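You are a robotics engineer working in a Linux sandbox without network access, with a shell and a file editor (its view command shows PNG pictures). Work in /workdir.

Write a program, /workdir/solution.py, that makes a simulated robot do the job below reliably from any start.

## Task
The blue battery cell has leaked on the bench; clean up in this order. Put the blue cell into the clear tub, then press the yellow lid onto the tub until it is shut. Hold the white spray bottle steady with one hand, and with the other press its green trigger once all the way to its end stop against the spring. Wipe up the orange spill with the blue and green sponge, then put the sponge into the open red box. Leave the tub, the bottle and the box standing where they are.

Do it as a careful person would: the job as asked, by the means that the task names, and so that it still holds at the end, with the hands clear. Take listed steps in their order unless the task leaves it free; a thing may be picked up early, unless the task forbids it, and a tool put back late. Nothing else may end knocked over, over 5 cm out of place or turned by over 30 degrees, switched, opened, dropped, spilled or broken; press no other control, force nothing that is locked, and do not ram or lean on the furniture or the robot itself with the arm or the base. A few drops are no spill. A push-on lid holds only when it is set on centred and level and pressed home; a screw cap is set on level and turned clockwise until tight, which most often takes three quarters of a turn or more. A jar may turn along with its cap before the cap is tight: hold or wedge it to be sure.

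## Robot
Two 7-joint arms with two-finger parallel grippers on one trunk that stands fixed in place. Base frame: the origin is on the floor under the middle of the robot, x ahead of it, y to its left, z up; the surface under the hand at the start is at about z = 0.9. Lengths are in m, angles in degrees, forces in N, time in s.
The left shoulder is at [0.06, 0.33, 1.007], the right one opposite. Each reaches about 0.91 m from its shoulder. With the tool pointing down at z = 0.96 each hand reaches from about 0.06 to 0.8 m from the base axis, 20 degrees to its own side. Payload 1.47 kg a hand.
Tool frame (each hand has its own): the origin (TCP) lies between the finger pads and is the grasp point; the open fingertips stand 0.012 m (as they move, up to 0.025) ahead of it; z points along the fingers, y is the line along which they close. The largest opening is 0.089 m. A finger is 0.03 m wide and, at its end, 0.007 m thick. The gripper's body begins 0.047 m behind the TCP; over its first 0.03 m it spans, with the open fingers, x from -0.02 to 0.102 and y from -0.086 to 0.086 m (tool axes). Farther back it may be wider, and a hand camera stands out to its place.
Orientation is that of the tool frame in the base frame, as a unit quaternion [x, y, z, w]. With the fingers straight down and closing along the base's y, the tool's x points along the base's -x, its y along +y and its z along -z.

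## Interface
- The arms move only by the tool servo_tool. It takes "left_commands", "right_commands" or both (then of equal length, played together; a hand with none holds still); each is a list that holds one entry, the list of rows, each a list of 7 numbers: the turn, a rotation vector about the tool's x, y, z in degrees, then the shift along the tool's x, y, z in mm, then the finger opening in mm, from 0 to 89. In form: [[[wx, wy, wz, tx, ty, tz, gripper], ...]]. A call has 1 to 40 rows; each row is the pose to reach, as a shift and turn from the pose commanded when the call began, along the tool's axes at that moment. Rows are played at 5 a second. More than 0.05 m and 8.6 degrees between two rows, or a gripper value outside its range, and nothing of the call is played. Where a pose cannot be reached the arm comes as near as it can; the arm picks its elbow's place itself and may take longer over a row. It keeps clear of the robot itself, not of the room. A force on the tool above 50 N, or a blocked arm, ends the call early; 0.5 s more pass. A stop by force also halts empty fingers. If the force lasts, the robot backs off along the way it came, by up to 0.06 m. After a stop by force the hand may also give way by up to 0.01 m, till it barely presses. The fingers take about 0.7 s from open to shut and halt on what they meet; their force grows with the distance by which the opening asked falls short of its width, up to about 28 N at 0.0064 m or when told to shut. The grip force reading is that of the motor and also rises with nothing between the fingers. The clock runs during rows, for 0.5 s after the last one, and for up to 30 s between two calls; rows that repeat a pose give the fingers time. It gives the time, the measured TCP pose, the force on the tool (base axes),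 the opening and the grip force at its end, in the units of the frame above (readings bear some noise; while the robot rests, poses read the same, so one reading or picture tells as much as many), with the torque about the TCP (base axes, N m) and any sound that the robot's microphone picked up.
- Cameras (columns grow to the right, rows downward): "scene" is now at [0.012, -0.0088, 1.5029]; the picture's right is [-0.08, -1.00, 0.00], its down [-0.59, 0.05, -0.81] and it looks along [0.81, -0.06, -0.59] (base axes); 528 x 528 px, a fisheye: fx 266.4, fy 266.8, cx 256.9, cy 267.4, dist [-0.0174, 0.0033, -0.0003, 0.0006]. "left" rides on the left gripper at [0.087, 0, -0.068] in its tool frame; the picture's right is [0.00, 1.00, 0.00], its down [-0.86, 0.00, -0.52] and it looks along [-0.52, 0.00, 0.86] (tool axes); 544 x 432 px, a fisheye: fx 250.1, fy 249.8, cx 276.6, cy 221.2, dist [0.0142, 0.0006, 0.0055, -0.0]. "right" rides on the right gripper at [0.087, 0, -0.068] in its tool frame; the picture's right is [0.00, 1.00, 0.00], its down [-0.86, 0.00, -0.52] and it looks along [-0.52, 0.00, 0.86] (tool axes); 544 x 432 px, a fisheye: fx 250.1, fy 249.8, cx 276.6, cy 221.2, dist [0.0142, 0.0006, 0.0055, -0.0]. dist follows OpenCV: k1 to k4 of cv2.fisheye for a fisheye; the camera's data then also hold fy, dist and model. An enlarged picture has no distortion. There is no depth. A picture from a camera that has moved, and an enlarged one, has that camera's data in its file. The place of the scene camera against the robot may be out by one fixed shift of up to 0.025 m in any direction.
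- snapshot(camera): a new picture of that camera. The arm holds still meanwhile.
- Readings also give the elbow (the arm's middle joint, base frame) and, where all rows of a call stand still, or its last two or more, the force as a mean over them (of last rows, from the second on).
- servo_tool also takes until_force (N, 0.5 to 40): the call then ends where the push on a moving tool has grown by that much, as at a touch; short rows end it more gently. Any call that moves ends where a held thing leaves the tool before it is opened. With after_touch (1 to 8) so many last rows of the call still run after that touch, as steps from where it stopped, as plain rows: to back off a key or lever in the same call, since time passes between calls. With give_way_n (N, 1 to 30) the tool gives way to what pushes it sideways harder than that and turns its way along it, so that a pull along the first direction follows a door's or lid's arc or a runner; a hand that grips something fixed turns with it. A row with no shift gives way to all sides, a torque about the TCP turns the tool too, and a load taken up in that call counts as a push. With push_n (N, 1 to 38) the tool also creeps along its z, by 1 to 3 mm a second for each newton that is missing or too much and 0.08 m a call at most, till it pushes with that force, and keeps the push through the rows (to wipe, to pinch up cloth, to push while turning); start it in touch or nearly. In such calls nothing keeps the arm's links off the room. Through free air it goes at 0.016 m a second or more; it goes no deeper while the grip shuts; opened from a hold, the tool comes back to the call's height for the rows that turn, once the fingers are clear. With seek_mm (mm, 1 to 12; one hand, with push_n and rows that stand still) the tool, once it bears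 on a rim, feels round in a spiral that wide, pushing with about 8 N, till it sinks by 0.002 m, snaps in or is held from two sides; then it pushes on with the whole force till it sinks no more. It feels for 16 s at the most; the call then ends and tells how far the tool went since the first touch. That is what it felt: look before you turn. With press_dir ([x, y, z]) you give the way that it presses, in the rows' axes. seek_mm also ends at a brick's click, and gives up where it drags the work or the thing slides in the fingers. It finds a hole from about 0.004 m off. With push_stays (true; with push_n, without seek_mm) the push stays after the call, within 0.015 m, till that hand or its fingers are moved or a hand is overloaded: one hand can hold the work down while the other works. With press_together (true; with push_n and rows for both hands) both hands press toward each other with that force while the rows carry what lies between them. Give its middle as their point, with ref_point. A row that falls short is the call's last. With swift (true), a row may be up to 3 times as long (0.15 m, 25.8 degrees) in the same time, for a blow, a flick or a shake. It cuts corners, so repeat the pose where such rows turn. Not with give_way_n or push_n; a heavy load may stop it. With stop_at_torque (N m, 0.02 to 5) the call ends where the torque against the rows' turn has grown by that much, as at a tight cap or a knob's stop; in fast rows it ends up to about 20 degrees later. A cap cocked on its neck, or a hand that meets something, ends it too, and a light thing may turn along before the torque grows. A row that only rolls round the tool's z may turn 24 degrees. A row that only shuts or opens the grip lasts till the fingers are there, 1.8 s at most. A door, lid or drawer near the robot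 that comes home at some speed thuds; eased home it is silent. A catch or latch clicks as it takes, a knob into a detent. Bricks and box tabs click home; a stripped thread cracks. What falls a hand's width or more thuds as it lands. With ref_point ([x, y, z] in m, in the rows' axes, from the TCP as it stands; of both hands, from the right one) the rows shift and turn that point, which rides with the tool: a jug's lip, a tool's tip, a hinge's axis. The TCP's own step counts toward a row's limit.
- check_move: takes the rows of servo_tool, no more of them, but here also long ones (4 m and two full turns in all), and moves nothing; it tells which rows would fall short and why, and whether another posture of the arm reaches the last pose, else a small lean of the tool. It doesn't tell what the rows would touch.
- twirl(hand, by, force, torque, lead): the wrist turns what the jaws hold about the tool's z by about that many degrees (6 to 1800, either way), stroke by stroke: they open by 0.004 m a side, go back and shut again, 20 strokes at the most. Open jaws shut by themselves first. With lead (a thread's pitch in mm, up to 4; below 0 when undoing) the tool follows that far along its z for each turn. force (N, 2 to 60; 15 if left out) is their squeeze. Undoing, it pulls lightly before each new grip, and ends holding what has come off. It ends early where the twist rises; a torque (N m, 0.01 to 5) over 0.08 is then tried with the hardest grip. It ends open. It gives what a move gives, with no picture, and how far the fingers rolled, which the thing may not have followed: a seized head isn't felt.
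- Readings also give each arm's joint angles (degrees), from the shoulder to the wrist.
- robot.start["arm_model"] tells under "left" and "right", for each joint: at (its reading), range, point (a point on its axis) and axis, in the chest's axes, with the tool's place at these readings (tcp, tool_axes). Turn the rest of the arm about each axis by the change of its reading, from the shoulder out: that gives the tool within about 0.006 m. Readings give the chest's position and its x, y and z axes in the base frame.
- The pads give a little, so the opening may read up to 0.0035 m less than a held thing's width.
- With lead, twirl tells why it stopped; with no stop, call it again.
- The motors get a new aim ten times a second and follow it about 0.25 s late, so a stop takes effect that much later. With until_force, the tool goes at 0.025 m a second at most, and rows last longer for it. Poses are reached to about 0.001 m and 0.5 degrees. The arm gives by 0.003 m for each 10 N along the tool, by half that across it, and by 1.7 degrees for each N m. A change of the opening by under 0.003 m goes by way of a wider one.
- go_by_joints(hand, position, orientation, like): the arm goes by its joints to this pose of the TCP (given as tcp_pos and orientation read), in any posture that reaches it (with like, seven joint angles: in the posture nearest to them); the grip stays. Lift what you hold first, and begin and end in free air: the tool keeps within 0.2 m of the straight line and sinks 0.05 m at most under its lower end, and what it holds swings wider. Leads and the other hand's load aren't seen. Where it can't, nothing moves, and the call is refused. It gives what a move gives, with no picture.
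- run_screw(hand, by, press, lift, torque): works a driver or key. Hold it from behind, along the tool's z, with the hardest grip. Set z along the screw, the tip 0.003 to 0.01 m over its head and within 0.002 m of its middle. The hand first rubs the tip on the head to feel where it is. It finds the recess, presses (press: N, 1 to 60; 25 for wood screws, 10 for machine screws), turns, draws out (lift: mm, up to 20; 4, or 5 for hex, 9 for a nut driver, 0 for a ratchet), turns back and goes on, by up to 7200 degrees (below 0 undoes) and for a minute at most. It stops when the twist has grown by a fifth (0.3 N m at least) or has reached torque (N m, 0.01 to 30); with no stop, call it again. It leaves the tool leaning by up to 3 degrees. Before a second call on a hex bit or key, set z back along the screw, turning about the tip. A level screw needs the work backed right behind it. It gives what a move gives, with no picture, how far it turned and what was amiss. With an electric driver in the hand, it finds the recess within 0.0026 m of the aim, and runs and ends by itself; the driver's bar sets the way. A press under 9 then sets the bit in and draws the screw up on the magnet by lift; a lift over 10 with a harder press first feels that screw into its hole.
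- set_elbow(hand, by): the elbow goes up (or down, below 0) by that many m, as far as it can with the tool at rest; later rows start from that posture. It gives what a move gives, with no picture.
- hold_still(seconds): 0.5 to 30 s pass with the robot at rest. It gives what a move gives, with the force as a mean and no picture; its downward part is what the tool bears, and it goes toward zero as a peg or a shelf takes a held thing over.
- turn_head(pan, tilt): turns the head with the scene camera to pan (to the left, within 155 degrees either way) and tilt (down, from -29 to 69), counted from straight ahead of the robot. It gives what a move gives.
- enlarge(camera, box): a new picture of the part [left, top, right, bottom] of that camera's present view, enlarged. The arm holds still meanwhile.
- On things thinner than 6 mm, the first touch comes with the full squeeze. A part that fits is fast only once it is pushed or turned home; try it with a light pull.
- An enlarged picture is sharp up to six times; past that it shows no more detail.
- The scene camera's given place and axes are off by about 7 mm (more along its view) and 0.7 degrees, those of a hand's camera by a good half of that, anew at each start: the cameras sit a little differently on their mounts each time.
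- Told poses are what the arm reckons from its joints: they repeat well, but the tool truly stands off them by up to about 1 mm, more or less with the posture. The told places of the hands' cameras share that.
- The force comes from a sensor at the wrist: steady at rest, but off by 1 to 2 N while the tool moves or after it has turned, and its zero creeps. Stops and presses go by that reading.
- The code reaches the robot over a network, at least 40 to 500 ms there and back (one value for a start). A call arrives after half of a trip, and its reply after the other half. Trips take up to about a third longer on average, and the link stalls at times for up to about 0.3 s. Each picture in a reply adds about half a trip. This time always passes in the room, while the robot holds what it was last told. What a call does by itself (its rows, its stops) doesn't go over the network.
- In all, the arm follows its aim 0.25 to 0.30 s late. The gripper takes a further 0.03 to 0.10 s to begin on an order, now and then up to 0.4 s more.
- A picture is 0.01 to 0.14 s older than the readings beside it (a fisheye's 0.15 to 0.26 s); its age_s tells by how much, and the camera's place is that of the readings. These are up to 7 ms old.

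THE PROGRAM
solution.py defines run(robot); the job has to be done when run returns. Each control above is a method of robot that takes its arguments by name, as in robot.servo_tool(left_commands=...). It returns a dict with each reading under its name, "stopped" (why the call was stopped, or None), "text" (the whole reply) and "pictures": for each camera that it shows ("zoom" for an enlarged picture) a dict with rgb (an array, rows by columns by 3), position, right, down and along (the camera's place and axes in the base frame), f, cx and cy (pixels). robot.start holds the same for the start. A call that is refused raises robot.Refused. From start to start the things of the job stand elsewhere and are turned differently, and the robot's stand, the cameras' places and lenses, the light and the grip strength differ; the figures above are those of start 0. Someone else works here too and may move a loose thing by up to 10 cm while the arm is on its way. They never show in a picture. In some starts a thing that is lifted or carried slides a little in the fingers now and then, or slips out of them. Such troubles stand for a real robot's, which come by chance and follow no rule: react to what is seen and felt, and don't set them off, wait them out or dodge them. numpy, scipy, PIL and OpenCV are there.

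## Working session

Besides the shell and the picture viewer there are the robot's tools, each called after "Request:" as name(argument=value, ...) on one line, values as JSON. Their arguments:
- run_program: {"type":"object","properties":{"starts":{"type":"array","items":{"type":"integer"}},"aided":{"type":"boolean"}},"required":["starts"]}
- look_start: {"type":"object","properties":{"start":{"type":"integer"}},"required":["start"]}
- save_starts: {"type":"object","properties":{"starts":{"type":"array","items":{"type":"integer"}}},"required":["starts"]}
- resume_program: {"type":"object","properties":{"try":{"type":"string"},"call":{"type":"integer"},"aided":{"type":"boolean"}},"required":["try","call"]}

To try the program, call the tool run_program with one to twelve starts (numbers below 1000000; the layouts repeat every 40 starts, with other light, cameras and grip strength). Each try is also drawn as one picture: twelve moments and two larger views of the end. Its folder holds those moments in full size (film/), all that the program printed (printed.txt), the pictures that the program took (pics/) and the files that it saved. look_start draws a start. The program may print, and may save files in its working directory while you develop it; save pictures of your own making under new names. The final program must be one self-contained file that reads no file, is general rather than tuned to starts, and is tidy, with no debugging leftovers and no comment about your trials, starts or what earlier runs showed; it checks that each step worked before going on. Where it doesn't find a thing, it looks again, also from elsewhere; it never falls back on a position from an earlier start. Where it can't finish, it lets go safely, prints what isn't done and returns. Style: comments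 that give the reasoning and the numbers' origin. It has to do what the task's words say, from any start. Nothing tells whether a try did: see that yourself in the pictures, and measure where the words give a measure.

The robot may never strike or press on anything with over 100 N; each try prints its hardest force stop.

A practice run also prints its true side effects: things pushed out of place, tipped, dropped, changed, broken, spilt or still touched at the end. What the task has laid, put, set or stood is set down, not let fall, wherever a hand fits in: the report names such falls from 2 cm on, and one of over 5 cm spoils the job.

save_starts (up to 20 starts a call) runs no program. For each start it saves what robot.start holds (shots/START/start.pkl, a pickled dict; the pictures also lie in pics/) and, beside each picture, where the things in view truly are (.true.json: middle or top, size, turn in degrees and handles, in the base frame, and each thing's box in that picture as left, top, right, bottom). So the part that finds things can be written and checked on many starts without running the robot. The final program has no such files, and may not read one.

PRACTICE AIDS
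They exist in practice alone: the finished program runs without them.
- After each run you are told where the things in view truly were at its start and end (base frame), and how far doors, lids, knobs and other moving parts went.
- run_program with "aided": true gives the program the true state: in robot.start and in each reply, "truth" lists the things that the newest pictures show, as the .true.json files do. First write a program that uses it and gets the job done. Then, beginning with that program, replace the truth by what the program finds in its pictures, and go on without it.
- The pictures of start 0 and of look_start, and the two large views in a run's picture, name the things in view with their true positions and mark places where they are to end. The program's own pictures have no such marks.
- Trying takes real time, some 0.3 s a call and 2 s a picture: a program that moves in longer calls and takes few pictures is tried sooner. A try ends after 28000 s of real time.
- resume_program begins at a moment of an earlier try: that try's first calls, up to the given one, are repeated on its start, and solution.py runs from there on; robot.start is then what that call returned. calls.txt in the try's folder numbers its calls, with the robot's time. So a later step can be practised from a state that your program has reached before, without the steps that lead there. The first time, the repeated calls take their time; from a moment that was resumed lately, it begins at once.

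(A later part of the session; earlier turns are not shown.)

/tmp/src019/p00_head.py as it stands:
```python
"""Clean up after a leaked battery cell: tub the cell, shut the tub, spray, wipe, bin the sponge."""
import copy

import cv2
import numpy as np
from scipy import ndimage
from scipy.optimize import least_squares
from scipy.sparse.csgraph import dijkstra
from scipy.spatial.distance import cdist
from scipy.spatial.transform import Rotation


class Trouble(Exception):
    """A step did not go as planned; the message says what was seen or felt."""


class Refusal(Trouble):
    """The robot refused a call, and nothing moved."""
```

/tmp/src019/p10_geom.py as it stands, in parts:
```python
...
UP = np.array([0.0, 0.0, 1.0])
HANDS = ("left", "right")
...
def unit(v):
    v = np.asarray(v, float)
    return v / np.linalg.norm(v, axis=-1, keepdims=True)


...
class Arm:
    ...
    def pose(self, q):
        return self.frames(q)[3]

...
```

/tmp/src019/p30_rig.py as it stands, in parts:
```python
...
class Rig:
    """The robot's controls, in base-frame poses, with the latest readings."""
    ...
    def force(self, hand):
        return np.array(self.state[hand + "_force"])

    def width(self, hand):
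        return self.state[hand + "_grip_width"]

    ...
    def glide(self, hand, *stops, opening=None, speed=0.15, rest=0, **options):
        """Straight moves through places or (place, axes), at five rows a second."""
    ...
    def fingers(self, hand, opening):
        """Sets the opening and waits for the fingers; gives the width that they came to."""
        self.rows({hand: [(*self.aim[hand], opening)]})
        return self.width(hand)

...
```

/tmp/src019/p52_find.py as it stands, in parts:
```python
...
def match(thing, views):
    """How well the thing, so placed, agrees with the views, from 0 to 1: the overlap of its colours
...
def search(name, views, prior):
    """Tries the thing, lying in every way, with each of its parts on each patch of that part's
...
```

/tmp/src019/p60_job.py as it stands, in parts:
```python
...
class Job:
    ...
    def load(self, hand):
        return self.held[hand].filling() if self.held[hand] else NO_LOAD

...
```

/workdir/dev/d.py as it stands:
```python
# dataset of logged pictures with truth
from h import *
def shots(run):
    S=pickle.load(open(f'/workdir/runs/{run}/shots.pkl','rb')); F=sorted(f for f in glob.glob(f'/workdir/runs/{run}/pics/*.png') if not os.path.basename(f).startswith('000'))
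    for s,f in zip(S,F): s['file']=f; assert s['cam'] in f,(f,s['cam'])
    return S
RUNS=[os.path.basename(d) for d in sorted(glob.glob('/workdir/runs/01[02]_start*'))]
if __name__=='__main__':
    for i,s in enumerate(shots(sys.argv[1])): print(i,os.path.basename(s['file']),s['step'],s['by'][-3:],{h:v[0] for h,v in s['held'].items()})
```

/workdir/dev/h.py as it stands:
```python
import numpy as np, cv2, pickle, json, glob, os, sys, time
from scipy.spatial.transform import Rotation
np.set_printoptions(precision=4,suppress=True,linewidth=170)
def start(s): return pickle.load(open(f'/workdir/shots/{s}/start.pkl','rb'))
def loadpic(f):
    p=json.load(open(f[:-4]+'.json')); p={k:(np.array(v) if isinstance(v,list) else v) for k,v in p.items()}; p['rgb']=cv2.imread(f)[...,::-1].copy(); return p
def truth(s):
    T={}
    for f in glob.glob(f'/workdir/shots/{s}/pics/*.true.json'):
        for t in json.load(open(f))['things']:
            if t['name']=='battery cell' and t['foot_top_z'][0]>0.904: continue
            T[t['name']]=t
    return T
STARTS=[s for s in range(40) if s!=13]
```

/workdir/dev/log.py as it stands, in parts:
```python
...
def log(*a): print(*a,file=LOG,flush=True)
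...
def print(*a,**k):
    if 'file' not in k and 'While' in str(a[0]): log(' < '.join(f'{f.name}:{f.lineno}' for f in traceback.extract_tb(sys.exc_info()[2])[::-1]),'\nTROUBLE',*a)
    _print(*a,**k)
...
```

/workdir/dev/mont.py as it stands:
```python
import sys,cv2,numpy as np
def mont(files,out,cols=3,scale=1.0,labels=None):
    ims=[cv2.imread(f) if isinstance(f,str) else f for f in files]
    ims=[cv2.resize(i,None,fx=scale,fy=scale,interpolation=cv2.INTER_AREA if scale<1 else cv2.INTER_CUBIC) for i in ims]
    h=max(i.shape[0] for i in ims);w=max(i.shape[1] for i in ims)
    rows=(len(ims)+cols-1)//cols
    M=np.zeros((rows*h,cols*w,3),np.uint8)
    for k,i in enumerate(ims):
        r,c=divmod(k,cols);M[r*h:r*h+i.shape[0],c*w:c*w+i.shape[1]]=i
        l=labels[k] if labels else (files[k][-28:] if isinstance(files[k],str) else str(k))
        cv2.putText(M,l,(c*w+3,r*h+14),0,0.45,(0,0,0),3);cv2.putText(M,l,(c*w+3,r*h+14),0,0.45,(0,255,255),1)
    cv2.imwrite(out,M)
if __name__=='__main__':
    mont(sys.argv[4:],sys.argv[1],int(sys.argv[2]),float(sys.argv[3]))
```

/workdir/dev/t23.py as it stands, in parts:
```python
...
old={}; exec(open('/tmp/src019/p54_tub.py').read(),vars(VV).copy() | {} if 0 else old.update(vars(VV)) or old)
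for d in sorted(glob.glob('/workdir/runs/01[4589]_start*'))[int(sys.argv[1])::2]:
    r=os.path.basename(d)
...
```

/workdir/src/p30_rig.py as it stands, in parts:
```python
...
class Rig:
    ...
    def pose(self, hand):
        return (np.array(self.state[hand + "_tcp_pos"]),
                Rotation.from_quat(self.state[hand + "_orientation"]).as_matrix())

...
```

View /tmp/m.png

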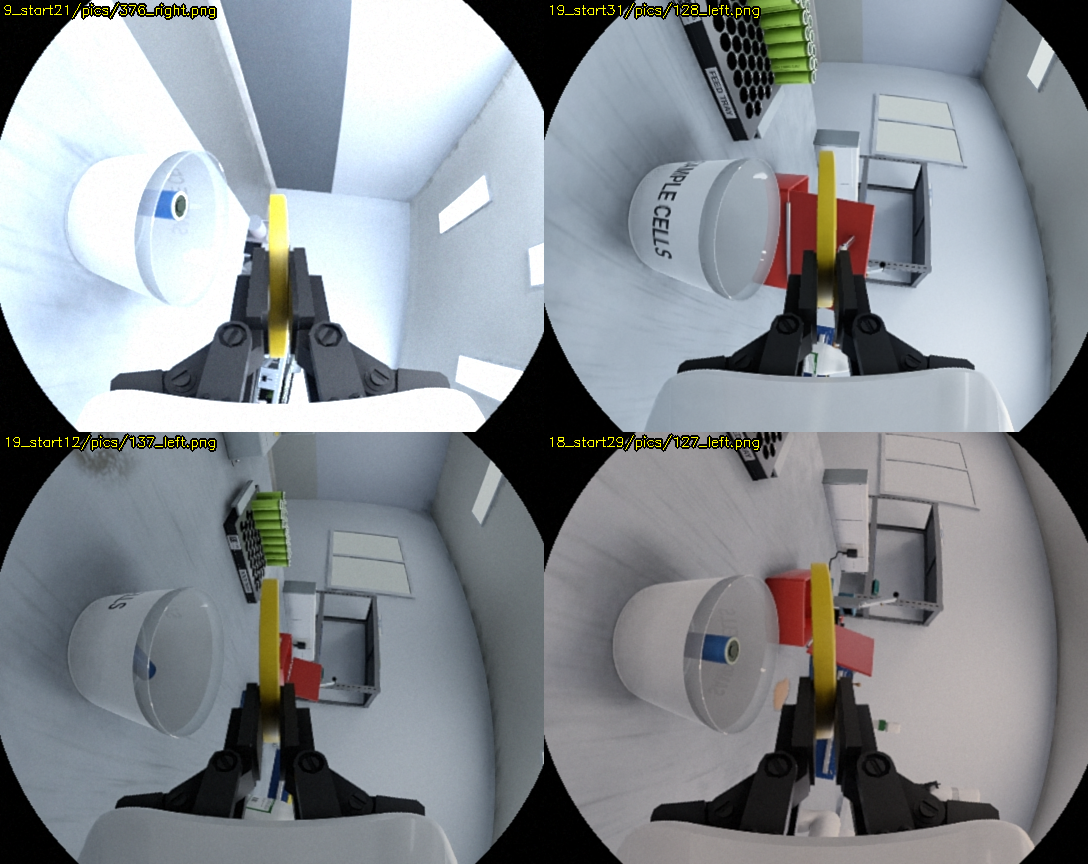

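```bash
cd /workdir; sed -n '/== box_the_sponge/,$p' runs/019_start12/log.txt | grep -v 'snapshot\|^[0-9]* go_by' | cut -c1-150 | tail -32; cat src/p78_box.py
```

```text
285 servo r 593.2 [0.807, -0.0682, 0.9974] F [0.2, -0.1, -0.3] w 0.0177 10.2  
      moved cleaning sponge [0.841, -0.076, 1.019] -> [0.842, -0.077, 0.962] tilt None yaw None 
286 servo r 595.9 [0.8072, -0.0679, 0.9752] F [-0.2, 0.3, 0.5] w 0.0177 10.2  
      moved cleaning sponge [0.842, -0.077, 0.962] -> [0.844, -0.077, 0.943] tilt None yaw None 
287 servo r 597.1 [0.8071, -0.068, 0.9751] F [-0.2, 0.1, -0.3] w 0.0435 0.0  
      moved cleaning sponge [0.844, -0.077, 0.943] -> [0.84, -0.076, 0.943] tilt None yaw None 
   note sponge [ 0.842  -0.0766  0.9392] 166 up [ 0.7 -0.  -0.7] err [ 2. -1. -4.] -1
288 servo r 601.1 [0.8067, -0.0676, 1.0545] F [0.2, -0.3, -0.2] w 0.0877 0.0  
      moved cleaning sponge [0.84, -0.076, 0.943] -> [0.818, -0.071, 0.985] tilt None yaw None 
      moved reject box [0.832, -0.073, 0.93] -> [0.83, -0.073, 0.93] tilt 0 yaw 163.0 
289 servo r 603.6 [0.7771, -0.0853, 1.0546] F [1.3, 0.2, -0.6] w 0.0877 0.1  
      moved cleaning sponge [0.818, -0.071, 0.985] -> [0.777, -0.075, 0.987] tilt None yaw None 
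291 servo r 606.9 [0.767, -0.1052, 1.0796] F [2.1, -0.3, -1.1] w 0.0877 0.1  
      moved cleaning sponge [0.776, -0.075, 0.986] -> [0.765, -0.084, 1.017] tilt None yaw None 
   spot box 40 False q 0.69
295 servo r 613.5 [0.7595, -0.211, 1.1635] F [6.7, -0.6, -2.9] w 0.0877 0.1  
      moved cleaning sponge [0.764, -0.084, 1.016] -> [0.834, -0.084, 0.92] tilt None yaw None 
      moved reject box [0.83, -0.073, 0.93] -> [0.827, -0.075, 0.93] tilt 0 yaw 166.0 
      moved reject box lid [0.81, -0.14, 1.015] -> [0.81, -0.143, 1.015] tilt None yaw None 105.0
297 servo r 615.8 [0.7598, -0.2189, 1.18] F [7.1, -0.6, -2.9] w 0.0877 0.0  
298 servo r 617.6 [0.7748, -0.1485, 1.064] F [5.6, -0.3, -1.7] w 0.0877 0.1  
   spot box 41 False q 0.44
   note box [ 0.8373 -0.0745  0.9   ] 168 up [0. 0. 1.] err [10.  1. -0.] 2
   find box [40, 41] 0.125 True q 0.58
301 servo r 622.4 [0.7655, -0.1981, 1.2853] F [2.2, -1.0, -0.5] w 0.0877 0.1  
302 servo r 625.3 [0.744, -0.0551, 1.0634] F [1.2, -0.4, 0.2] w 0.0877 0.0  
   note box [ 0.828  -0.0762  0.9   ] 165 up [0. 0. 1.] err [ 1. -1. -0.] -1
   spot box 42 True q 0.88
== stand_clear cpu 159
306 servo r 632.1 [0.707, -0.0467, 1.1111] F [0.1, 0.2, 0.3] w 0.0877 0.1  
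307 servo r 638.5 [0.3046, -0.5533, 1.2992] F [3.4, -0.7, -3.5] w 0.0877 0.0  
309 servo r 642.1 [0.1597, -0.4992, 1.3201] F [5.0, -1.6, -5.3] w 0.0877 0.1  

# ---------------------------------------------------------------- the sponge into the box

# Across the sponge's width the fingers have no room to open in the box. So the other hand takes it
# over across its thickness: from an end or a corner (degrees round from a long side, and where the
# pads' middle lies on it).
THICKNESS_GRIPS = [(90, -0.039, 0.0), (55, -0.033, 0.020), (30, -0.027, 0.021)]
HALF_TURNS = [np.eye(3), turn(0, 180), turn(1, 180), turn(2, 180)]      # these leave its shape as it is


def boxing_grips(job, hand):
    """The grips across the thickness, in the sponge's axes, with what it costs this hand to box it so."""
    options = []
    for angle, x, y in THICKNESS_GRIPS:
        for roll in (90, -90):
            R = tool(angle - 90, 90, roll)
            grip = np.array([x, y, 0]) - 0.012 * R[:, 2], R
            options.append((stow_cost(job, hand, in_hand("sponge", grip)), grip))
    return options


def choose_meeting(job, giver, offers):
    """The grip, of those offered with their costs, and the pose of the sponge in which both hands
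    can hold it, low over the bench in front of the robot and with the fingers leaning toward each other."""
    taker, held, random = OTHER[giver], job.held[giver], np.random.default_rng(0)
    fist = placed(hand_spheres(job.rig.opening[giver]), -held.R.T @ held.p, held.R.T)
    options = []
    for cost, (p, R) in sorted(offers, key=lambda offer: offer[0]):
        for flip in HALF_TURNS:
            grip = flip @ p, flip @ R
            taken = in_hand("sponge", grip)
            wide = openings(taken)[0]
            room = min(gap(placed(hand_spheres(opening), *grip), fist) for opening in openings(taken)[:2])
            if room < 0.003 or cost >= min(options, default=(np.inf,))[0] - 1:
                continue
            places = random.uniform((0.3, -0.15, BENCH + 0.1), (0.5, 0.15, BENCH + 0.35), (3000, 3))
            axes = Rotation.random(3000, random).as_matrix()
            (p1, R1), (p2, R2) = holding(held, places, axes), holding(taken, places, axes)
            across = np.array([0.3, -1 if giver == "left" else 1, -0.5])
            awkward = (2 - R1[:, :, 2] @ unit(across) - R2[:, :, 2] @ unit(across * (1, -1, 1)) + 3 * (places[:, 2] - BENCH - 0.1)
                       + np.maximum(0, 1 - room / 0.01) + np.where(job.bench.inside(places) > 0.03, cost, np.inf))
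            for total, i, postures in job.plan.reach(giver, [(p1, R1), (p1 - 0.06 * R1[:, :, 2], R1)], OPEN, awkward, job.load(giver), other=None, keep=6):
                other = np.concatenate(job.plan.body(giver, postures[0], job.rig.opening[giver]))
                run = [(p2[i], R2[i]), (p2[i] - 0.06 * R2[i, :, 2], R2[i])]
                for more, _, _ in job.plan.reach(taker, run, wide, other=other, keep=1):
                    options.append((total + more, len(options), postures[0], grip))
    return first(sorted(options), "place where both hands can hold the sponge")[2:]


def hand_over(job, giver, offers):
    taker, held = OTHER[giver], job.held[giver]
    job.park(taker)
    posture, grip = choose_meeting(job, giver, offers)
    job.go(giver, [(0, 0, [posture])], "to the other hand")
    job.check_hold(giver)
    p, R = job.rig.pose(giver)
    job.note(Thing("sponge", p + R @ held.p, R @ held.R))
    sponge, (wide, squeeze, _) = job.things["sponge"], openings(in_hand("sponge", grip))
    there, axes = sponge.p + sponge.R @ grip[0], sponge.R @ grip[1]
    try:
        job.rig.fingers(taker, wide)
        job.go(taker, job.plan.reach(taker, [(there, axes), (there - 0.06 * axes[:, 2], axes)], wide, skip=("sponge",)), "to the sponge")
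        # Between the pads the sponge may have slid or turned.
        views = [job.view(taker)]
        seen = fit(sponge, views, [0, 2, 4], axes=R)
        if match(seen, views) > max(match(sponge, views) + 0.15, ENOUGH["sponge"]):
            job.note(seen)
            there, axes = seen.p + seen.R @ grip[0], seen.R @ grip[1]
        job.check_hold(giver)
        job.rig.move(taker, (there - 0.05 * axes[:, 2], axes), there, until_force=5)
        job.take(taker, "sponge", squeeze)
        if not job.holds(taker):
            job.held[taker] = None
            job.rig.fingers(taker, wide)
            job.rig.move(taker, there - 0.06 * axes[:, 2])
            raise Trouble("the other hand did not get hold of the sponge")
    finally:
        job.plan.obstacles.pop("sponge", None)
    job.rig.fingers(giver, OPEN)
    job.held[giver] = None
    job.rig.move(giver, p - 0.06 * R[:, 2], speed=0.08)
    job.check_hold(taker)
    job.park(giver)


def sponge_in_box(job, view):
    """Whether a view from above has at least 12 square cm of the sponge's colours, half of its
    smallest face, in the box's opening, with no more than a tenth of that patch beyond the walls."""
    box = job.things["box"]
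    places = sheet(box.middle(), 0.14, 0.002)
    patches, _ = ndimage.label(blur(sum(view.sample(places, "blue", "green")), 1) > 0.4)
    within = (np.abs((places - box.p) @ box.R)[..., :2] < (0.078, 0.053)).all(-1)
    sponge = np.isin(patches, patches[within]) & (patches > 0)
    return (sponge & within).sum() > max(300, 0.9 * sponge.sum())


def box_the_sponge(job):
    if not job.holder("sponge"):
        if sponge_in_box(job, job.inspect("box")):
            return
        fetch_sponge(job, lambda hand, held: float(hand == job.nearer(job.things["box"].p)))
    offers = {hand: boxing_grips(job, hand) for hand in HANDS}
    best = {hand: min(cost for cost, _ in offers[hand]) for hand in HANDS}
    for _ in range(2):
        hand = job.holder("sponge")
        taker, held = OTHER[hand], job.held[hand]
        if stow_cost(job, hand, held) + 6 * (not by_thickness(held)) <= min(best[taker] + 1, best[hand] + 3):
            break
        # If only this hand gets to the box, the other takes the sponge in any way and hands it back.
        hand_over(job, hand, offers[taker] if best[taker] + 1 <= best[hand] + 3 else [(0.0, grip) for _, grip in offers[taker]])
    hand = job.holder("sponge")
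    stow(job, hand)
    if not sponge_in_box(job, job.inspect("box", hand)):
        raise Trouble("the sponge is not in the box")
```

```bash
cd /workdir/dev; export OMP_NUM_THREADS=1; cat > r1.py <<'E'
from h import *
import re
for d in sorted(glob.glob('/workdir/runs/'+sys.argv[1])):
    L=open(d+'/log.txt').read()
    if '== box_the_sponge' not in L: continue
    L=L[L.index('== box_the_sponge'):].split('\n'); S=pickle.load(open(d+'/shots.pkl','rb'))
    for i,l in enumerate(L):
        m=re.match(r'(\d+) servo (.) \S+ (\[.*?\]) F .* w (\S+) (\S+)',l)
        if m and 0.93<eval(m[3])[2]<1.0 and float(m[5])<0.8 and any('note sponge' in x for x in L[i+1:i+4]) and 'servo' not in L[i+1] and 0.04<float(m[4])<0.088:
            s=[s for s in S if s['n']<int(m[1])][-1]; h='left' if m[2]=='l' else 'right'; R=Rotation.from_quat(s['state'][h+'_orientation']).as_matrix()
            note=[x for x in L[i+1:i+4] if 'note sponge' in x][0]
            zs=[float(re.search(r'-> \[.*?, .*?, (.*?)\]',x)[1]) for x in L[i-3:i+25] if 'moved cleaning' in x][:6]
            print(os.path.basename(d),'tcp z',eval(m[3])[2],'w',m[4],'tool up',R[2].round(2),re.search(r'up \[.*?\]',note)[0],zs)
E
python r1.py '01[4589]_start*'
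```

```text
014_start1 tcp z 0.9921 w 0.0445 tool up [-0.76 -0.29 -0.59] up [ 0.1  1.  -0.3] [0.965, 0.936, 0.936]
014_start10 tcp z 0.9717 w 0.0437 tool up [ 0.85 -0.04 -0.53] up [-0.5  0.8 -0. ] [0.967, 0.947, 0.936]
014_start2 tcp z 0.9669 w 0.044 tool up [ 0.88  0.01 -0.47] up [ 0.5 -0.9  0. ] [0.966, 0.947, 0.936]
014_start3 tcp z 0.9661 w 0.0435 tool up [ 0.88  0.01 -0.47] up [-0.5 -0.9 -0. ] [0.965, 0.946, 0.936]
014_start4 tcp z 0.9909 w 0.0435 tool up [ 0.09  0.71 -0.7 ] up [-0.7  0.1  0.7] [0.961, 0.955, 0.949, 0.92]
014_start7 tcp z 0.978 w 0.0437 tool up [ 0.01  0.68 -0.73] up [ 0.7 -0.   0.7] [0.961, 0.946, 0.947, 0.92]
014_start9 tcp z 0.9788 w 0.0435 tool up [ 0.    0.65 -0.76] up [-0.8 -0.   0.6] [0.96, 0.945, 0.947, 0.92]
015_start1 tcp z 0.9822 w 0.0432 tool up [-0.17 -0.8  -0.57] up [-0.6 -0.2 -0.8] [0.973, 0.95, 0.946, 0.92]
015_start17 tcp z 0.9822 w 0.0428 tool up [ 0.31  0.76 -0.57] up [ 0.6 -0.3  0.8] [0.977, 0.954, 0.948, 0.92]
015_start25 tcp z 0.9809 w 0.0441 tool up [-0.21  0.73 -0.64] up [-0.6 -0.2  0.7] [0.97, 0.948, 0.946, 0.92]
015_start3 tcp z 0.9705 w 0.0435 tool up [-0.88  0.01 -0.48] up [ 0.5 -0.9 -0. ] [0.97, 0.948, 0.936]
015_start36 tcp z 0.9849 w 0.0435 tool up [-0.24  0.65 -0.72] up [0.7 0.2 0.7] [0.97, 0.949, 0.949, 0.92]
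015_start4 tcp z 0.9752 w 0.0435 tool up [-0.01  0.73 -0.69] up [ 0.7 -0.  -0.7] [0.958, 0.941, 0.942, 0.952, 0.951]
015_start5 tcp z 0.9804 w 0.0432 tool up [-0.13 -0.8  -0.58] up [-0.6  0.1  0.8] [0.98, 0.957, 0.949, 0.92]
018_start10 tcp z 0.9678 w 0.0439 tool up [ 0.89 -0.02 -0.45] up [-0.4  0.9 -0. ] [0.965, 0.946, 0.936]
018_start20 tcp z 0.9736 w 0.0444 tool up [ 0.87 -0.11 -0.48] up [-0.5 -0.9  0.1] [0.963, 0.947, 0.936]
018_start21 tcp z 0.9737 w 0.0437 tool up [-0.    0.7  -0.71] up [ 0.7  0.  -0.7] [0.958, 0.941, 0.941, 0.953, 0.92]
018_start28 tcp z 0.9719 w 0.0443 tool up [-0.88  0.05 -0.48] up [-0.5  0.9 -0.1] [0.969, 0.948, 0.936]
018_start29 tcp z 0.9742 w 0.0437 tool up [-0.01  0.71 -0.71] up [-0.7 -0.   0.7] [0.959, 0.94, 0.987, 1.031, 1.253, 1.255]
018_start35 tcp z 0.9645 w 0.0439 tool up [-0.78 -0.01 -0.62] up [-0.1 -1.  -0. ] [0.95, 0.936, 0.936]
018_start37 tcp z 0.9714 w 0.0436 tool up [ 0.5   0.   -0.86] up [-0. -1. -0.] [0.947, 0.936]
018_start6 tcp z 0.9862 w 0.0439 tool up [ 0.    0.62 -0.78] up [-0.8 -0.   0.6] [0.962, 0.946, 0.948, 0.92]
018_start7 tcp z 0.9798 w 0.0437 tool up [-0.01  0.7  -0.71] up [ 0.7  0.  -0.7] [0.957, 0.944, 0.943, 0.92]
018_start8 tcp z 0.981 w 0.0437 tool up [ 0.05  0.62 -0.78] up [ 0.8  0.  -0.6] [0.964, 0.945, 0.947, 0.92]
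019_start12 tcp z 0.9751 w 0.0435 tool up [-0.    0.71 -0.7 ] up [ 0.7 -0.  -0.7] [0.962, 0.943, 0.943, 0.985, 0.987, 1.017]
019_start16 tcp z 0.9811 w 0.076 tool up [ 0.01  0.61 -0.79] up [-0.8 -0.  -0.6] [0.965, 0.945, 0.943, 0.951]
019_start29 tcp z 0.9759 w 0.0429 tool up [ 0.    0.73 -0.69] up [-0.7  0.   0.7] [0.961, 0.94, 0.987, 1.047, 1.106, 1.047]
019_start31 tcp z 0.9712 w 0.052 tool up [ 0.88 -0.04 -0.48] up [-0.5 -0.9  0. ] [0.976, 0.954, 0.937, 0.936]
```

```bash
cd /workdir/dev; export OMP_NUM_THREADS=1; python - <<'E'
from v import *
F=[]
for r in ('019_start12','019_start29','018_start29'):
    S=[s for s in shots(r) if s['step']=='box_the_sponge']
    k=[i for i,s in enumerate(S) if 'stow' in s['by']][0]
    F+=[S[k]['file'],S[k+1]['file']]
    print(r,[ (s['state'][s['cam']+'_grip_width'],s['state'][s['cam']+'_finger_force']) for s in S[k:k+2]])
mont(F,'/tmp/m.png',2,0.9)
E
```

```text
019_start12 [(0.0177, 10.5), (0.0877, 0.1)]
019_start29 [(0.0169, 10.5), (0.0879, 0.0)]
018_start29 [(0.0172, 10.2), (0.0445, 0.1)]
```

View /tmp/m.png

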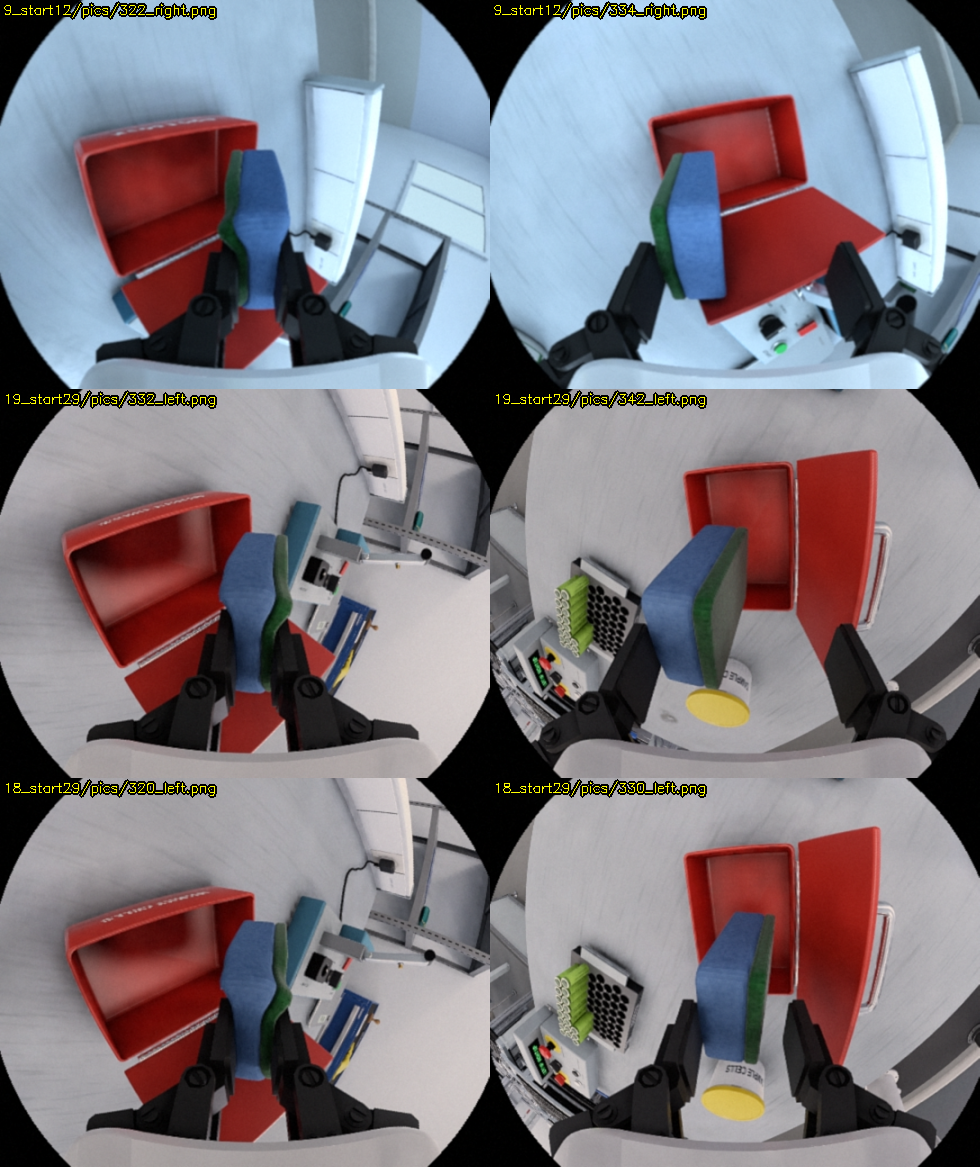

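```bash
cd /workdir
grep -n ' 59[0-9]\.\| 60[0-4]\.' runs/019_start12/calls.txt; sed -n '/== box_the_sponge/,$p' runs/019_start29/log.txt | grep -B9 -A4 'w 0.0429 ' | cut -c1-170 | head -30; cat dev/xb.sh
```

```text
284:284 590.1 s servo_tool
285:285 593.2 s servo_tool
286:286 595.9 s servo_tool
287:287 597.1 s servo_tool
288:288 601.1 s servo_tool
289:289 603.6 s servo_tool
291 snapshot {'camera': 'left'} 35
   note box [0.6689 0.0766 0.9   ] 123 up [0. 0. 1.] err [-0. -0. -0.] -0
   spot box 35 True q 0.92
292 servo l 672.6 [0.6542, 0.0946, 1.0518] F [0.3, 0.1, -0.5] w 0.0169 10.3  
      moved cleaning sponge [0.675, 0.062, 1.019] -> [0.674, 0.059, 1.018] tilt None yaw None 
293 servo l 676.3 [0.6547, 0.0948, 0.9946] F [-0.1, -0.1, 0.0] w 0.0169 10.7  
      moved cleaning sponge [0.674, 0.059, 1.018] -> [0.674, 0.06, 0.961] tilt None yaw None 
294 servo l 679.3 [0.6547, 0.0947, 0.9716] F [0.1, 0.4, -0.4] w 0.0169 11.1  
      moved cleaning sponge [0.674, 0.06, 0.961] -> [0.675, 0.058, 0.94] tilt None yaw None 
295 servo l 680.9 [0.6554, 0.0928, 0.9759] F [1.4, -2.4, 4.7] w 0.0429 0.0  
   note sponge [0.6737 0.0623 0.9366] -59 up [-0.7  0.   0.7] err [-1.  4. -4.] 1
296 servo l 685.3 [0.6548, 0.0952, 1.0525] F [0.3, 0.4, -0.1] w 0.0879 0.1  
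      moved cleaning sponge [0.675, 0.058, 0.941] -> [0.663, 0.079, 0.987] tilt None yaw None 
      moved reject box [0.669, 0.077, 0.93] -> [0.666, 0.082, 0.93] tilt 0 yaw 123.0 
cd /workdir; cat src/p00_head.py src/p10_geom.py src/p20_world.py src/p30_rig.py dev/xlib.py $1 > solution.py; python3 -c "import ast;ast.parse(open('/workdir/solution.py').read())"
```

```bash
cd /workdir; cat > dev/rx.py <<'E'
# harness for resumed experiments
np.set_printoptions(precision=3,suppress=True,linewidth=200)
class XR(Rig):
    def __init__(s,robot):
        s.robot,s.state,s.snapped=robot,robot.start,False
        s.opening={h:robot.start[h+'_grip_width'] for h in HANDS}; s.aim={h:s.pose(h) for h in HANDS}; s.T={}
    def call(s,name,**a):
        r=Rig.call(s,name,**a)
        for t in r.get('truth') or []: s.T[t['name']]=t
        return r
    def tell(s,h,tag):
        p,R=s.pose(h); t=s.T.get('cleaning sponge',{}); c=np.array(t.get('centre',p))
        print(tag,'tcp',p,'w',s.width(h),'F',s.force(h),'sponge',c,'in tool',(1000*R.T@(c-p)).round(),'z',t.get('foot_top_z'))
E
cat > dev/e20.py <<'E'
def run(robot):
    r=XR(robot); h='right'; r.opening[h]=0.014
    r.call('snapshot',camera=h); r.call('hold_still',seconds=0.5); r.tell(h,'start'); print(r.T['cleaning sponge'])
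    p,R=r.pose(h)
    for w in (0.024,0.032,0.038,0.044):
        r.fingers(h,w); r.call('hold_still',seconds=1.5); r.tell(h,f'open {w}')
    r.call('snapshot',camera=h)
    for k in range(1,9):
        r.glide(h,p+0.008*k*UP,speed=0.03,rest=1); r.tell(h,f'up {8*k}')
    r.call('snapshot',camera=h)
E
cat > dev/rb.sh <<'E'
cd /workdir; cat src/p00_head.py src/p10_geom.py src/p20_world.py src/p30_rig.py dev/rx.py $1 > solution.py; python3 -c "import ast;ast.parse(open('/workdir/solution.py').read())"
E
sh dev/rb.sh dev/e20.py
```

```text
(no output)
```

Request:
resume_program(try="019_start12", call=286, aided=true)

```text
start 12: the program ran to its end; ended at 620 s after 20 calls; force stops 0; side effects: cleaning sponge was let fall 3 cm into its place; picture: runs/020_start12/film.png
truly, at the start (base frame, m): battery cell middle [0.655, -0.031, 0.932], turned -129.0 degrees; sample tub middle [0.563, 0.439, 0.941], turned 130.0 degrees; spray bottle middle [0.394, -0.125, 1.035], turned -70.0 degrees; spray bottle trigger middle [0.382, -0.09, 1.125], turned to -0.0 degrees (shut 0.0, open 20.0); cleaning sponge middle [0.644, 0.054, 0.916]; reject box middle [0.832, -0.073, 0.93], turned 163.0 degrees; bench scale tare button middle [0.644, -0.545, 0.919], slid to -0.0 (shut 0.0, open 0.002); tub lid middle [0.47, 0.25, 0.905], turned -90.0 degrees; bench scale middle [0.73, -0.49, 0.909], turned -90.0 degrees; start button middle [0.75, -0.353, 0.955], slid to -0.0 (shut 0.0, open 0.004)
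truly, at the end (base frame, m): sample tub middle [0.552, 0.469, 0.941], turned 120.0 degrees; spray bottle middle [0.395, -0.124, 1.035], turned -69.0 degrees; spray bottle trigger middle [0.382, -0.09, 1.125], turned to -0.0 degrees (shut 0.0, open 20.0); cleaning sponge middle [0.808, -0.071, 0.92]; reject box middle [0.832, -0.073, 0.93], turned 163.0 degrees; reject box lid middle [0.811, -0.14, 1.015], turned to 105.0 degrees (shut 0.0, open 105.0); sprung contact pin middle [0.815, -0.2, 1.075], slid to -0.0 (shut 0.0, open 0.003); contact arm middle [0.826, -0.2, 1.075], turned to 108.0 degrees (shut 0.0, open 108.0); cell analyser middle [0.785, -0.27, 0.961], turned -90.0 degrees; mode dial middle [0.76, -0.285, 0.962], turned to -0.0 degrees (shut -55.0, open 55.0); analyser power switch middle [0.802, -0.353, 0.956], turned to 9.0 degrees (shut 9.0, open -9.0); start button middle [0.75, -0.353, 0.955], slid to -0.0 (shut 0.0, open 0.004); battery cell middle [0.921, 0.233, 0.94], turned 123.0 degrees; cell analyser cord middle [0.979, -0.343, 0.906]; battery cell middle [0.921, 0.253, 0.94], turned 106.0 degrees; battery cell middle [0.921, 0.274, 0.94], turned -137.0 degrees
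truly, parts that move: spray bottle trigger turns from 0 (shut) to 20 (open) degrees: -0 at the start, -0 to 20 on the way, -0 at the end; bench scale tare button slides from 0 (shut) to 2 (open) mm: -0 at the start, -0 to -0 on the way, -0 at the end; start button slides from 0 (shut) to 4 (open) mm: -0 at the start, -0 to -0 on the way, -0 at the end; contact arm turns from 0 (shut) to 108 (open) degrees: 108 at the start, 108 to 108 on the way, 108 at the end; reject box lid turns from 0 (shut) to 105 (open) degrees: 105 at the start, 105 to 105 on the way, 105 at the end; mode dial turns from -55 (shut) to 55 (open) degrees: -0 at the start, -0 to -0 on the way, -0 at the end; analyser power switch turns from 9 (shut) to -9 (open) degrees: 9 at the start, 9 to 9 on the way, 9 at the end; upper bench drawer slides from 0 (shut) to 290 (open) mm: 0 at the start, 0 to 0 on the way, 0 at the end
start tcp [ 0.807 -0.068  0.975] w 0.0177 F [-0.5  0.2  0.4] sponge [ 0.844 -0.077  0.943] in tool [ 0.  4. 50.] z None
{'name': 'cleaning sponge', 'centre': [0.844, -0.077, 0.943], 'corners': [[0.893, -0.057, 0.926], [0.808, -0.041, 0.96], [0.796, -0.092, 0.961], [0.879, -0.116, 0.927]], 'top_z': 0.98}
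open 0.024 tcp [ 0.807 -0.068  0.975] w 0.0255 F [-0.5  0.1  0.5] sponge [ 0.844 -0.077  0.943] in tool [-0.  4. 49.] z None
open 0.032 tcp [ 0.807 -0.068  0.975] w 0.0316 F [-0.1  0.2  0. ] sponge [ 0.843 -0.077  0.944] in tool [-0.  4. 48.] z None
open 0.038 tcp [ 0.807 -0.068  0.975] w 0.0377 F [-0.1  0.1 -0.3] sponge [ 0.842 -0.077  0.944] in tool [-0.  3. 47.] z None
open 0.044 tcp [ 0.807 -0.068  0.975] w 0.0435 F [ 0.  -0.1 -0.1] sponge [ 0.84  -0.076  0.943] in tool [ 0.  1. 46.] z None
up 8 tcp [ 0.807 -0.068  0.983] w 0.0435 F [ 0.  -0.3  0. ] sponge [ 0.843 -0.077  0.945] in tool [ 0. -1. 53.] z None
up 16 tcp [ 0.807 -0.068  0.991] w 0.0435 F [ 0.   0.  -0.2] sponge [ 0.846 -0.078  0.946] in tool [ 0. -4. 60.] z None
up 24 tcp [ 0.807 -0.068  1.   ] w 0.0435 F [ 0.1 -0.2 -0.3] sponge [ 0.848 -0.078  0.948] in tool [ 0. -7. 66.] z None
up 32 tcp [ 0.807 -0.068  1.008] w 0.0439 F [ 0.4 -0.3 -0.7] sponge [ 0.845 -0.078  0.951] in tool [ -0. -13.  68.] z None
up 40 tcp [ 0.807 -0.068  1.015] w 0.0439 F [ 0.4  0.  -0.5] sponge [ 0.84  -0.076  0.953] in tool [  0. -20.  68.] z None
up 48 tcp [ 0.807 -0.068  1.024] w 0.0435 F [0.4 0.  0. ] sponge [ 0.838 -0.076  0.953] in tool [ -0. -28.  72.] z None
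up 56 tcp [ 0.807 -0.068  1.031] w 0.0435 F [ 0.2  0.  -0.2] sponge [ 0.808 -0.071  0.92 ] in tool [ -2. -78.  79.] z None
up 64 tcp [ 0.807 -0.068  1.039] w 0.0435 F [-0.1  0.2 -0.3] sponge [ 0.808 -0.071  0.92 ] in tool [ -2. -84.  85.] z None
```

```bash
cd /workdir; cat > dev/e20.py <<'E'
def run(robot):
    r=XR(robot); h='right'; r.opening[h]=0.014
    r.call('snapshot',camera=h); p,R=r.pose(h)
    r.fingers(h,0.044); r.tell(h,'open')
    r.glide(h,p+0.03*UP,speed=0.035); r.tell(h,'30')
    r.glide(h,p+0.08*UP,speed=0.035); r.tell(h,'80')
    r.call('snapshot',camera=h)
E
sh dev/rb.sh dev/e20.py
```

```text
(no output)
```

Request:
resume_program(try="019_start12", call=286, aided=true)

```text
start 12: the program ran to its end; ended at 601 s after 5 calls; force stops 0; side effects: cleaning sponge was let fall 3 cm into its place; picture: runs/021_start12/film.png
truly, at the start (base frame, m): battery cell middle [0.655, -0.031, 0.932], turned -129.0 degrees; sample tub middle [0.563, 0.439, 0.941], turned 130.0 degrees; spray bottle middle [0.394, -0.125, 1.035], turned -70.0 degrees; spray bottle trigger middle [0.382, -0.09, 1.125], turned to -0.0 degrees (shut 0.0, open 20.0); cleaning sponge middle [0.644, 0.054, 0.916]; reject box middle [0.832, -0.073, 0.93], turned 163.0 degrees; bench scale tare button middle [0.644, -0.545, 0.919], slid to -0.0 (shut 0.0, open 0.002); tub lid middle [0.47, 0.25, 0.905], turned -90.0 degrees; bench scale middle [0.73, -0.49, 0.909], turned -90.0 degrees; start button middle [0.75, -0.353, 0.955], slid to -0.0 (shut 0.0, open 0.004)
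truly, at the end (base frame, m): sample tub middle [0.552, 0.469, 0.941], turned 120.0 degrees; spray bottle middle [0.395, -0.124, 1.035], turned -69.0 degrees; spray bottle trigger middle [0.382, -0.09, 1.125], turned to -0.0 degrees (shut 0.0, open 20.0); cleaning sponge middle [0.812, -0.073, 0.92]; reject box middle [0.832, -0.073, 0.93], turned 163.0 degrees; reject box lid middle [0.811, -0.14, 1.015], turned to 105.0 degrees (shut 0.0, open 105.0); sprung contact pin middle [0.815, -0.2, 1.075], slid to -0.0 (shut 0.0, open 0.003); contact arm middle [0.826, -0.2, 1.075], turned to 108.0 degrees (shut 0.0, open 108.0); cell analyser middle [0.785, -0.27, 0.961], turned -90.0 degrees; mode dial middle [0.76, -0.285, 0.962], turned to -0.0 degrees (shut -55.0, open 55.0); analyser power switch middle [0.802, -0.353, 0.956], turned to 9.0 degrees (shut 9.0, open -9.0); battery cell middle [0.921, 0.233, 0.94], turned 123.0 degrees; battery cell middle [0.939, 0.243, 0.94], turned -13.0 degrees; cell analyser cord middle [0.979, -0.343, 0.906]; battery cell middle [0.921, 0.253, 0.94], turned 106.0 degrees; battery cell middle [0.939, 0.263, 0.94], turned -23.0 degrees
truly, parts that move: spray bottle trigger turns from 0 (shut) to 20 (open) degrees: -0 at the start, -0 to -0 on the way, -0 at the end; bench scale tare button slides from 0 (shut) to 2 (open) mm: -0 at the start, -0 to -0 on the way, -0 at the end; start button slides from 0 (shut) to 4 (open) mm: -0 at the start, -0 to -0 on the way, -0 at the end; reject box lid turns from 0 (shut) to 105 (open) degrees: 105 at the start, 105 to 105 on the way, 105 at the end; contact arm turns from 0 (shut) to 108 (open) degrees: 108 at the start, 108 to 108 on the way, 108 at the end; mode dial turns from -55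 (shut) to 55 (open) degrees: -0 at the start, -0 to -0 on the way, -0 at the end; sprung contact pin slides from 0 (shut) to 3 (open) mm: -0 at the start, -0 to -0 on the way, -0 at the end; analyser power switch turns from 9 (shut) to -9 (open) degrees: 9 at the start, 9 to 9 on the way, 9 at the end
open tcp [ 0.807 -0.068  0.975] w 0.0435 F [-0.1  0.1 -0.2] sponge [ 0.84  -0.076  0.943] in tool [ 0.  1. 47.] z None
30 tcp [ 0.807 -0.068  1.005] w 0.0435 F [ 0.1  0.1 -0.3] sponge [ 0.846 -0.078  0.95 ] in tool [ -1. -12.  67.] z None
80 tcp [ 0.807 -0.068  1.055] w 0.0435 F [ 0.  -0.1 -0.2] sponge [ 0.812 -0.073  0.92 ] in tool [ -3. -92.  99.] z None
```

```bash
cd /workdir; cat > dev/e20.py <<'E'
def run(robot):
    r=XR(robot); h='right'
    r.call('snapshot',camera=h); p,R=r.pose(h); r.call('hold_still',seconds=0.5); r.tell(h,'start'); print(r.T['cleaning sponge'])
    r.call('hold_still',seconds=5); r.tell(h,'wait')
    r.call('enlarge',camera=h,box=[100,150,300,350])
    r.fingers(h,0.06); r.tell(h,'60')
    r.fingers(h,0.089); r.tell(h,'89')
    r.call('snapshot',camera=h)
E
sh dev/rb.sh dev/e20.py; sed -n '/== box_the_sponge/,$p' runs/018_start29/log.txt | grep -B5 -A4 'w 0.0437 ' | cut -c1-170 | head -14
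```

```text
      moved cleaning sponge [0.683, 0.063, 1.016] -> [0.683, 0.061, 1.016] tilt None yaw None 
281 servo l 642.6 [0.664, 0.0965, 0.9946] F [0.0, -0.2, -0.2] w 0.0172 10.2  
      moved cleaning sponge [0.683, 0.061, 1.016] -> [0.683, 0.061, 0.959] tilt None yaw None 
282 servo l 645.7 [0.6631, 0.0965, 0.9723] F [0.2, -0.3, 0.2] w 0.0172 10.1  
      moved cleaning sponge [0.683, 0.061, 0.959] -> [0.683, 0.06, 0.94] tilt None yaw None 
283 servo l 647.3 [0.6636, 0.0954, 0.9742] F [1.0, -1.2, 2.8] w 0.0437 0.1  
   note sponge [0.6813 0.066  0.9363] -60 up [-0.7 -0.   0.7] err [-1.  6. -4.] -0
284 servo l 649.3 [0.6641, 0.0962, 1.0516] F [0.2, -0.1, -0.6] w 0.0445 0.1  
      moved cleaning sponge [0.682, 0.06, 0.94] -> [0.678, 0.067, 0.987] tilt None yaw None 
285 servo l 655.5 [0.6399, 0.083, 1.0949] F [0.4, -0.2, -0.2] w 0.0445 0.1  
```

Request:
resume_program(try="019_start12", call=288, aided=true)

```text
start 12: the program ran to its end; ended at 611 s after 7 calls; force stops 0; side effects: cleaning sponge was let fall 2 cm into its place; picture: runs/022_start12/film.png
truly, at the start (base frame, m): battery cell middle [0.655, -0.031, 0.932], turned -129.0 degrees; sample tub middle [0.563, 0.439, 0.941], turned 130.0 degrees; spray bottle middle [0.394, -0.125, 1.035], turned -70.0 degrees; spray bottle trigger middle [0.382, -0.09, 1.125], turned to -0.0 degrees (shut 0.0, open 20.0); cleaning sponge middle [0.644, 0.054, 0.916]; reject box middle [0.832, -0.073, 0.93], turned 163.0 degrees; bench scale tare button middle [0.644, -0.545, 0.919], slid to -0.0 (shut 0.0, open 0.002); tub lid middle [0.47, 0.25, 0.905], turned -90.0 degrees; bench scale middle [0.73, -0.49, 0.909], turned -90.0 degrees; start button middle [0.75, -0.353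, 0.955], slid to -0.0 (shut 0.0, open 0.004)
truly, at the end (base frame, m): sample tub middle [0.552, 0.469, 0.941], turned 120.0 degrees; spray bottle middle [0.395, -0.124, 1.035], turned -69.0 degrees; spray bottle trigger middle [0.382, -0.09, 1.125], turned to -0.0 degrees (shut 0.0, open 20.0); cleaning sponge middle [0.814, -0.071, 0.951]; reject box middle [0.83, -0.073, 0.93], turned 163.0 degrees; reject box lid middle [0.81, -0.14, 1.015], turned to 105.0 degrees (shut 0.0, open 105.0); sprung contact pin middle [0.815, -0.2, 1.075], slid to -0.0 (shut 0.0, open 0.003); contact arm middle [0.826, -0.2, 1.075], turned to 108.0 degrees (shut 0.0, open 108.0); cell analyser middle [0.785, -0.27, 0.961], turned -90.0 degrees; mode dial middle [0.76, -0.285, 0.962], turned to -0.0 degrees (shut -55.0, open 55.0); analyser power switch middle [0.802, -0.353, 0.956], turned to 9.0 degrees (shut 9.0, open -9.0); battery cell middle [0.921, 0.233, 0.94], turned 123.0 degrees; battery cell middle [0.939, 0.243, 0.94], turned -13.0 degrees; cell analyser cord middle [0.979, -0.343, 0.906]; battery cell middle [0.921, 0.253, 0.94], turned 106.0 degrees; battery cell middle [0.939, 0.263, 0.94], turned -23.0 degrees
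truly, parts that move: spray bottle trigger turns from 0 (shut) to 20 (open) degrees: -0 at the start, -0 to -0 on the way, -0 at the end; bench scale tare button slides from 0 (shut) to 2 (open) mm: -0 at the start, -0 to -0 on the way, -0 at the end; start button slides from 0 (shut) to 4 (open) mm: -0 at the start, -0 to -0 on the way, -0 at the end; reject box lid turns from 0 (shut) to 105 (open) degrees: 105 at the start, 105 to 105 on the way, 105 at the end; contact arm turns from 0 (shut) to 108 (open) degrees: 108 at the start, 108 to 108 on the way, 108 at the end; mode dial turns from -55 (shut) to 55 (open) degrees: -0 at the start, -0 to -0 on the way, -0 at the end; sprung contact pin slides from 0 (shut) to 3 (open) mm: -0 at the start, -0 to -0 on the way, -0 at the end; analyser power switch turns from 9 (shut) to -9 (open) degrees: 9 at the start, 9 to 9 on the way, 9 at the end
start tcp [ 0.807 -0.068  1.054] w 0.0877 F [ 0.4 -0.1 -0.4] sponge [ 0.818 -0.071  0.984] in tool [  0. -42.  57.] z None
{'name': 'cleaning sponge', 'centre': [0.818, -0.071, 0.984], 'corners': [[0.857, -0.05, 0.95], [0.795, -0.034, 1.018], [0.78, -0.093, 1.018], [0.842, -0.108, 0.951]], 'top_z': 1.033}
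wait tcp [ 0.807 -0.068  1.054] w 0.0877 F [ 0.4  0.  -0.4] sponge [ 0.817 -0.071  0.983] in tool [ -0. -43.  58.] z None
60 tcp [ 0.807 -0.068  1.054] w 0.0595 F [ 0.5 -0.3  0.1] sponge [ 0.833 -0.074  0.988] in tool [  1. -28.  66.] z None
89 tcp [ 0.807 -0.068  1.054] w 0.0884 F [ 0.5 -0.3  0.1] sponge [ 0.822 -0.073  0.952] in tool [ -0. -61.  83.] z None
```

```bash
cd /workdir; cat > dev/e20.py <<'E'
def run(robot):
    r=XR(robot); h=min(HANDS,key=lambda h:r.pose(h)[0][2]); r.opening[h]=0.014
    r.call('snapshot',camera=h); p,R=r.pose(h)
    r.glide(h,p-0.016*UP,speed=0.012,rest=1); p,R=r.aim[h]; r.tell(h,'down')
    r.fingers(h,0.044); r.tell(h,'open')
    d=unit(UP-R[2,1]*R[:,1])
    r.glide(h,p+0.05*d,speed=0.13,rest=2); r.tell(h,'50')
    r.glide(h,p+0.05*d+0.04*UP); r.tell(h,'80')
E
sh dev/rb.sh dev/e20.py; grep -n ' 67[69]\.3' runs/019_start29/calls.txt
```

```text
293:293 676.3 s servo_tool
294:294 679.3 s servo_tool
```

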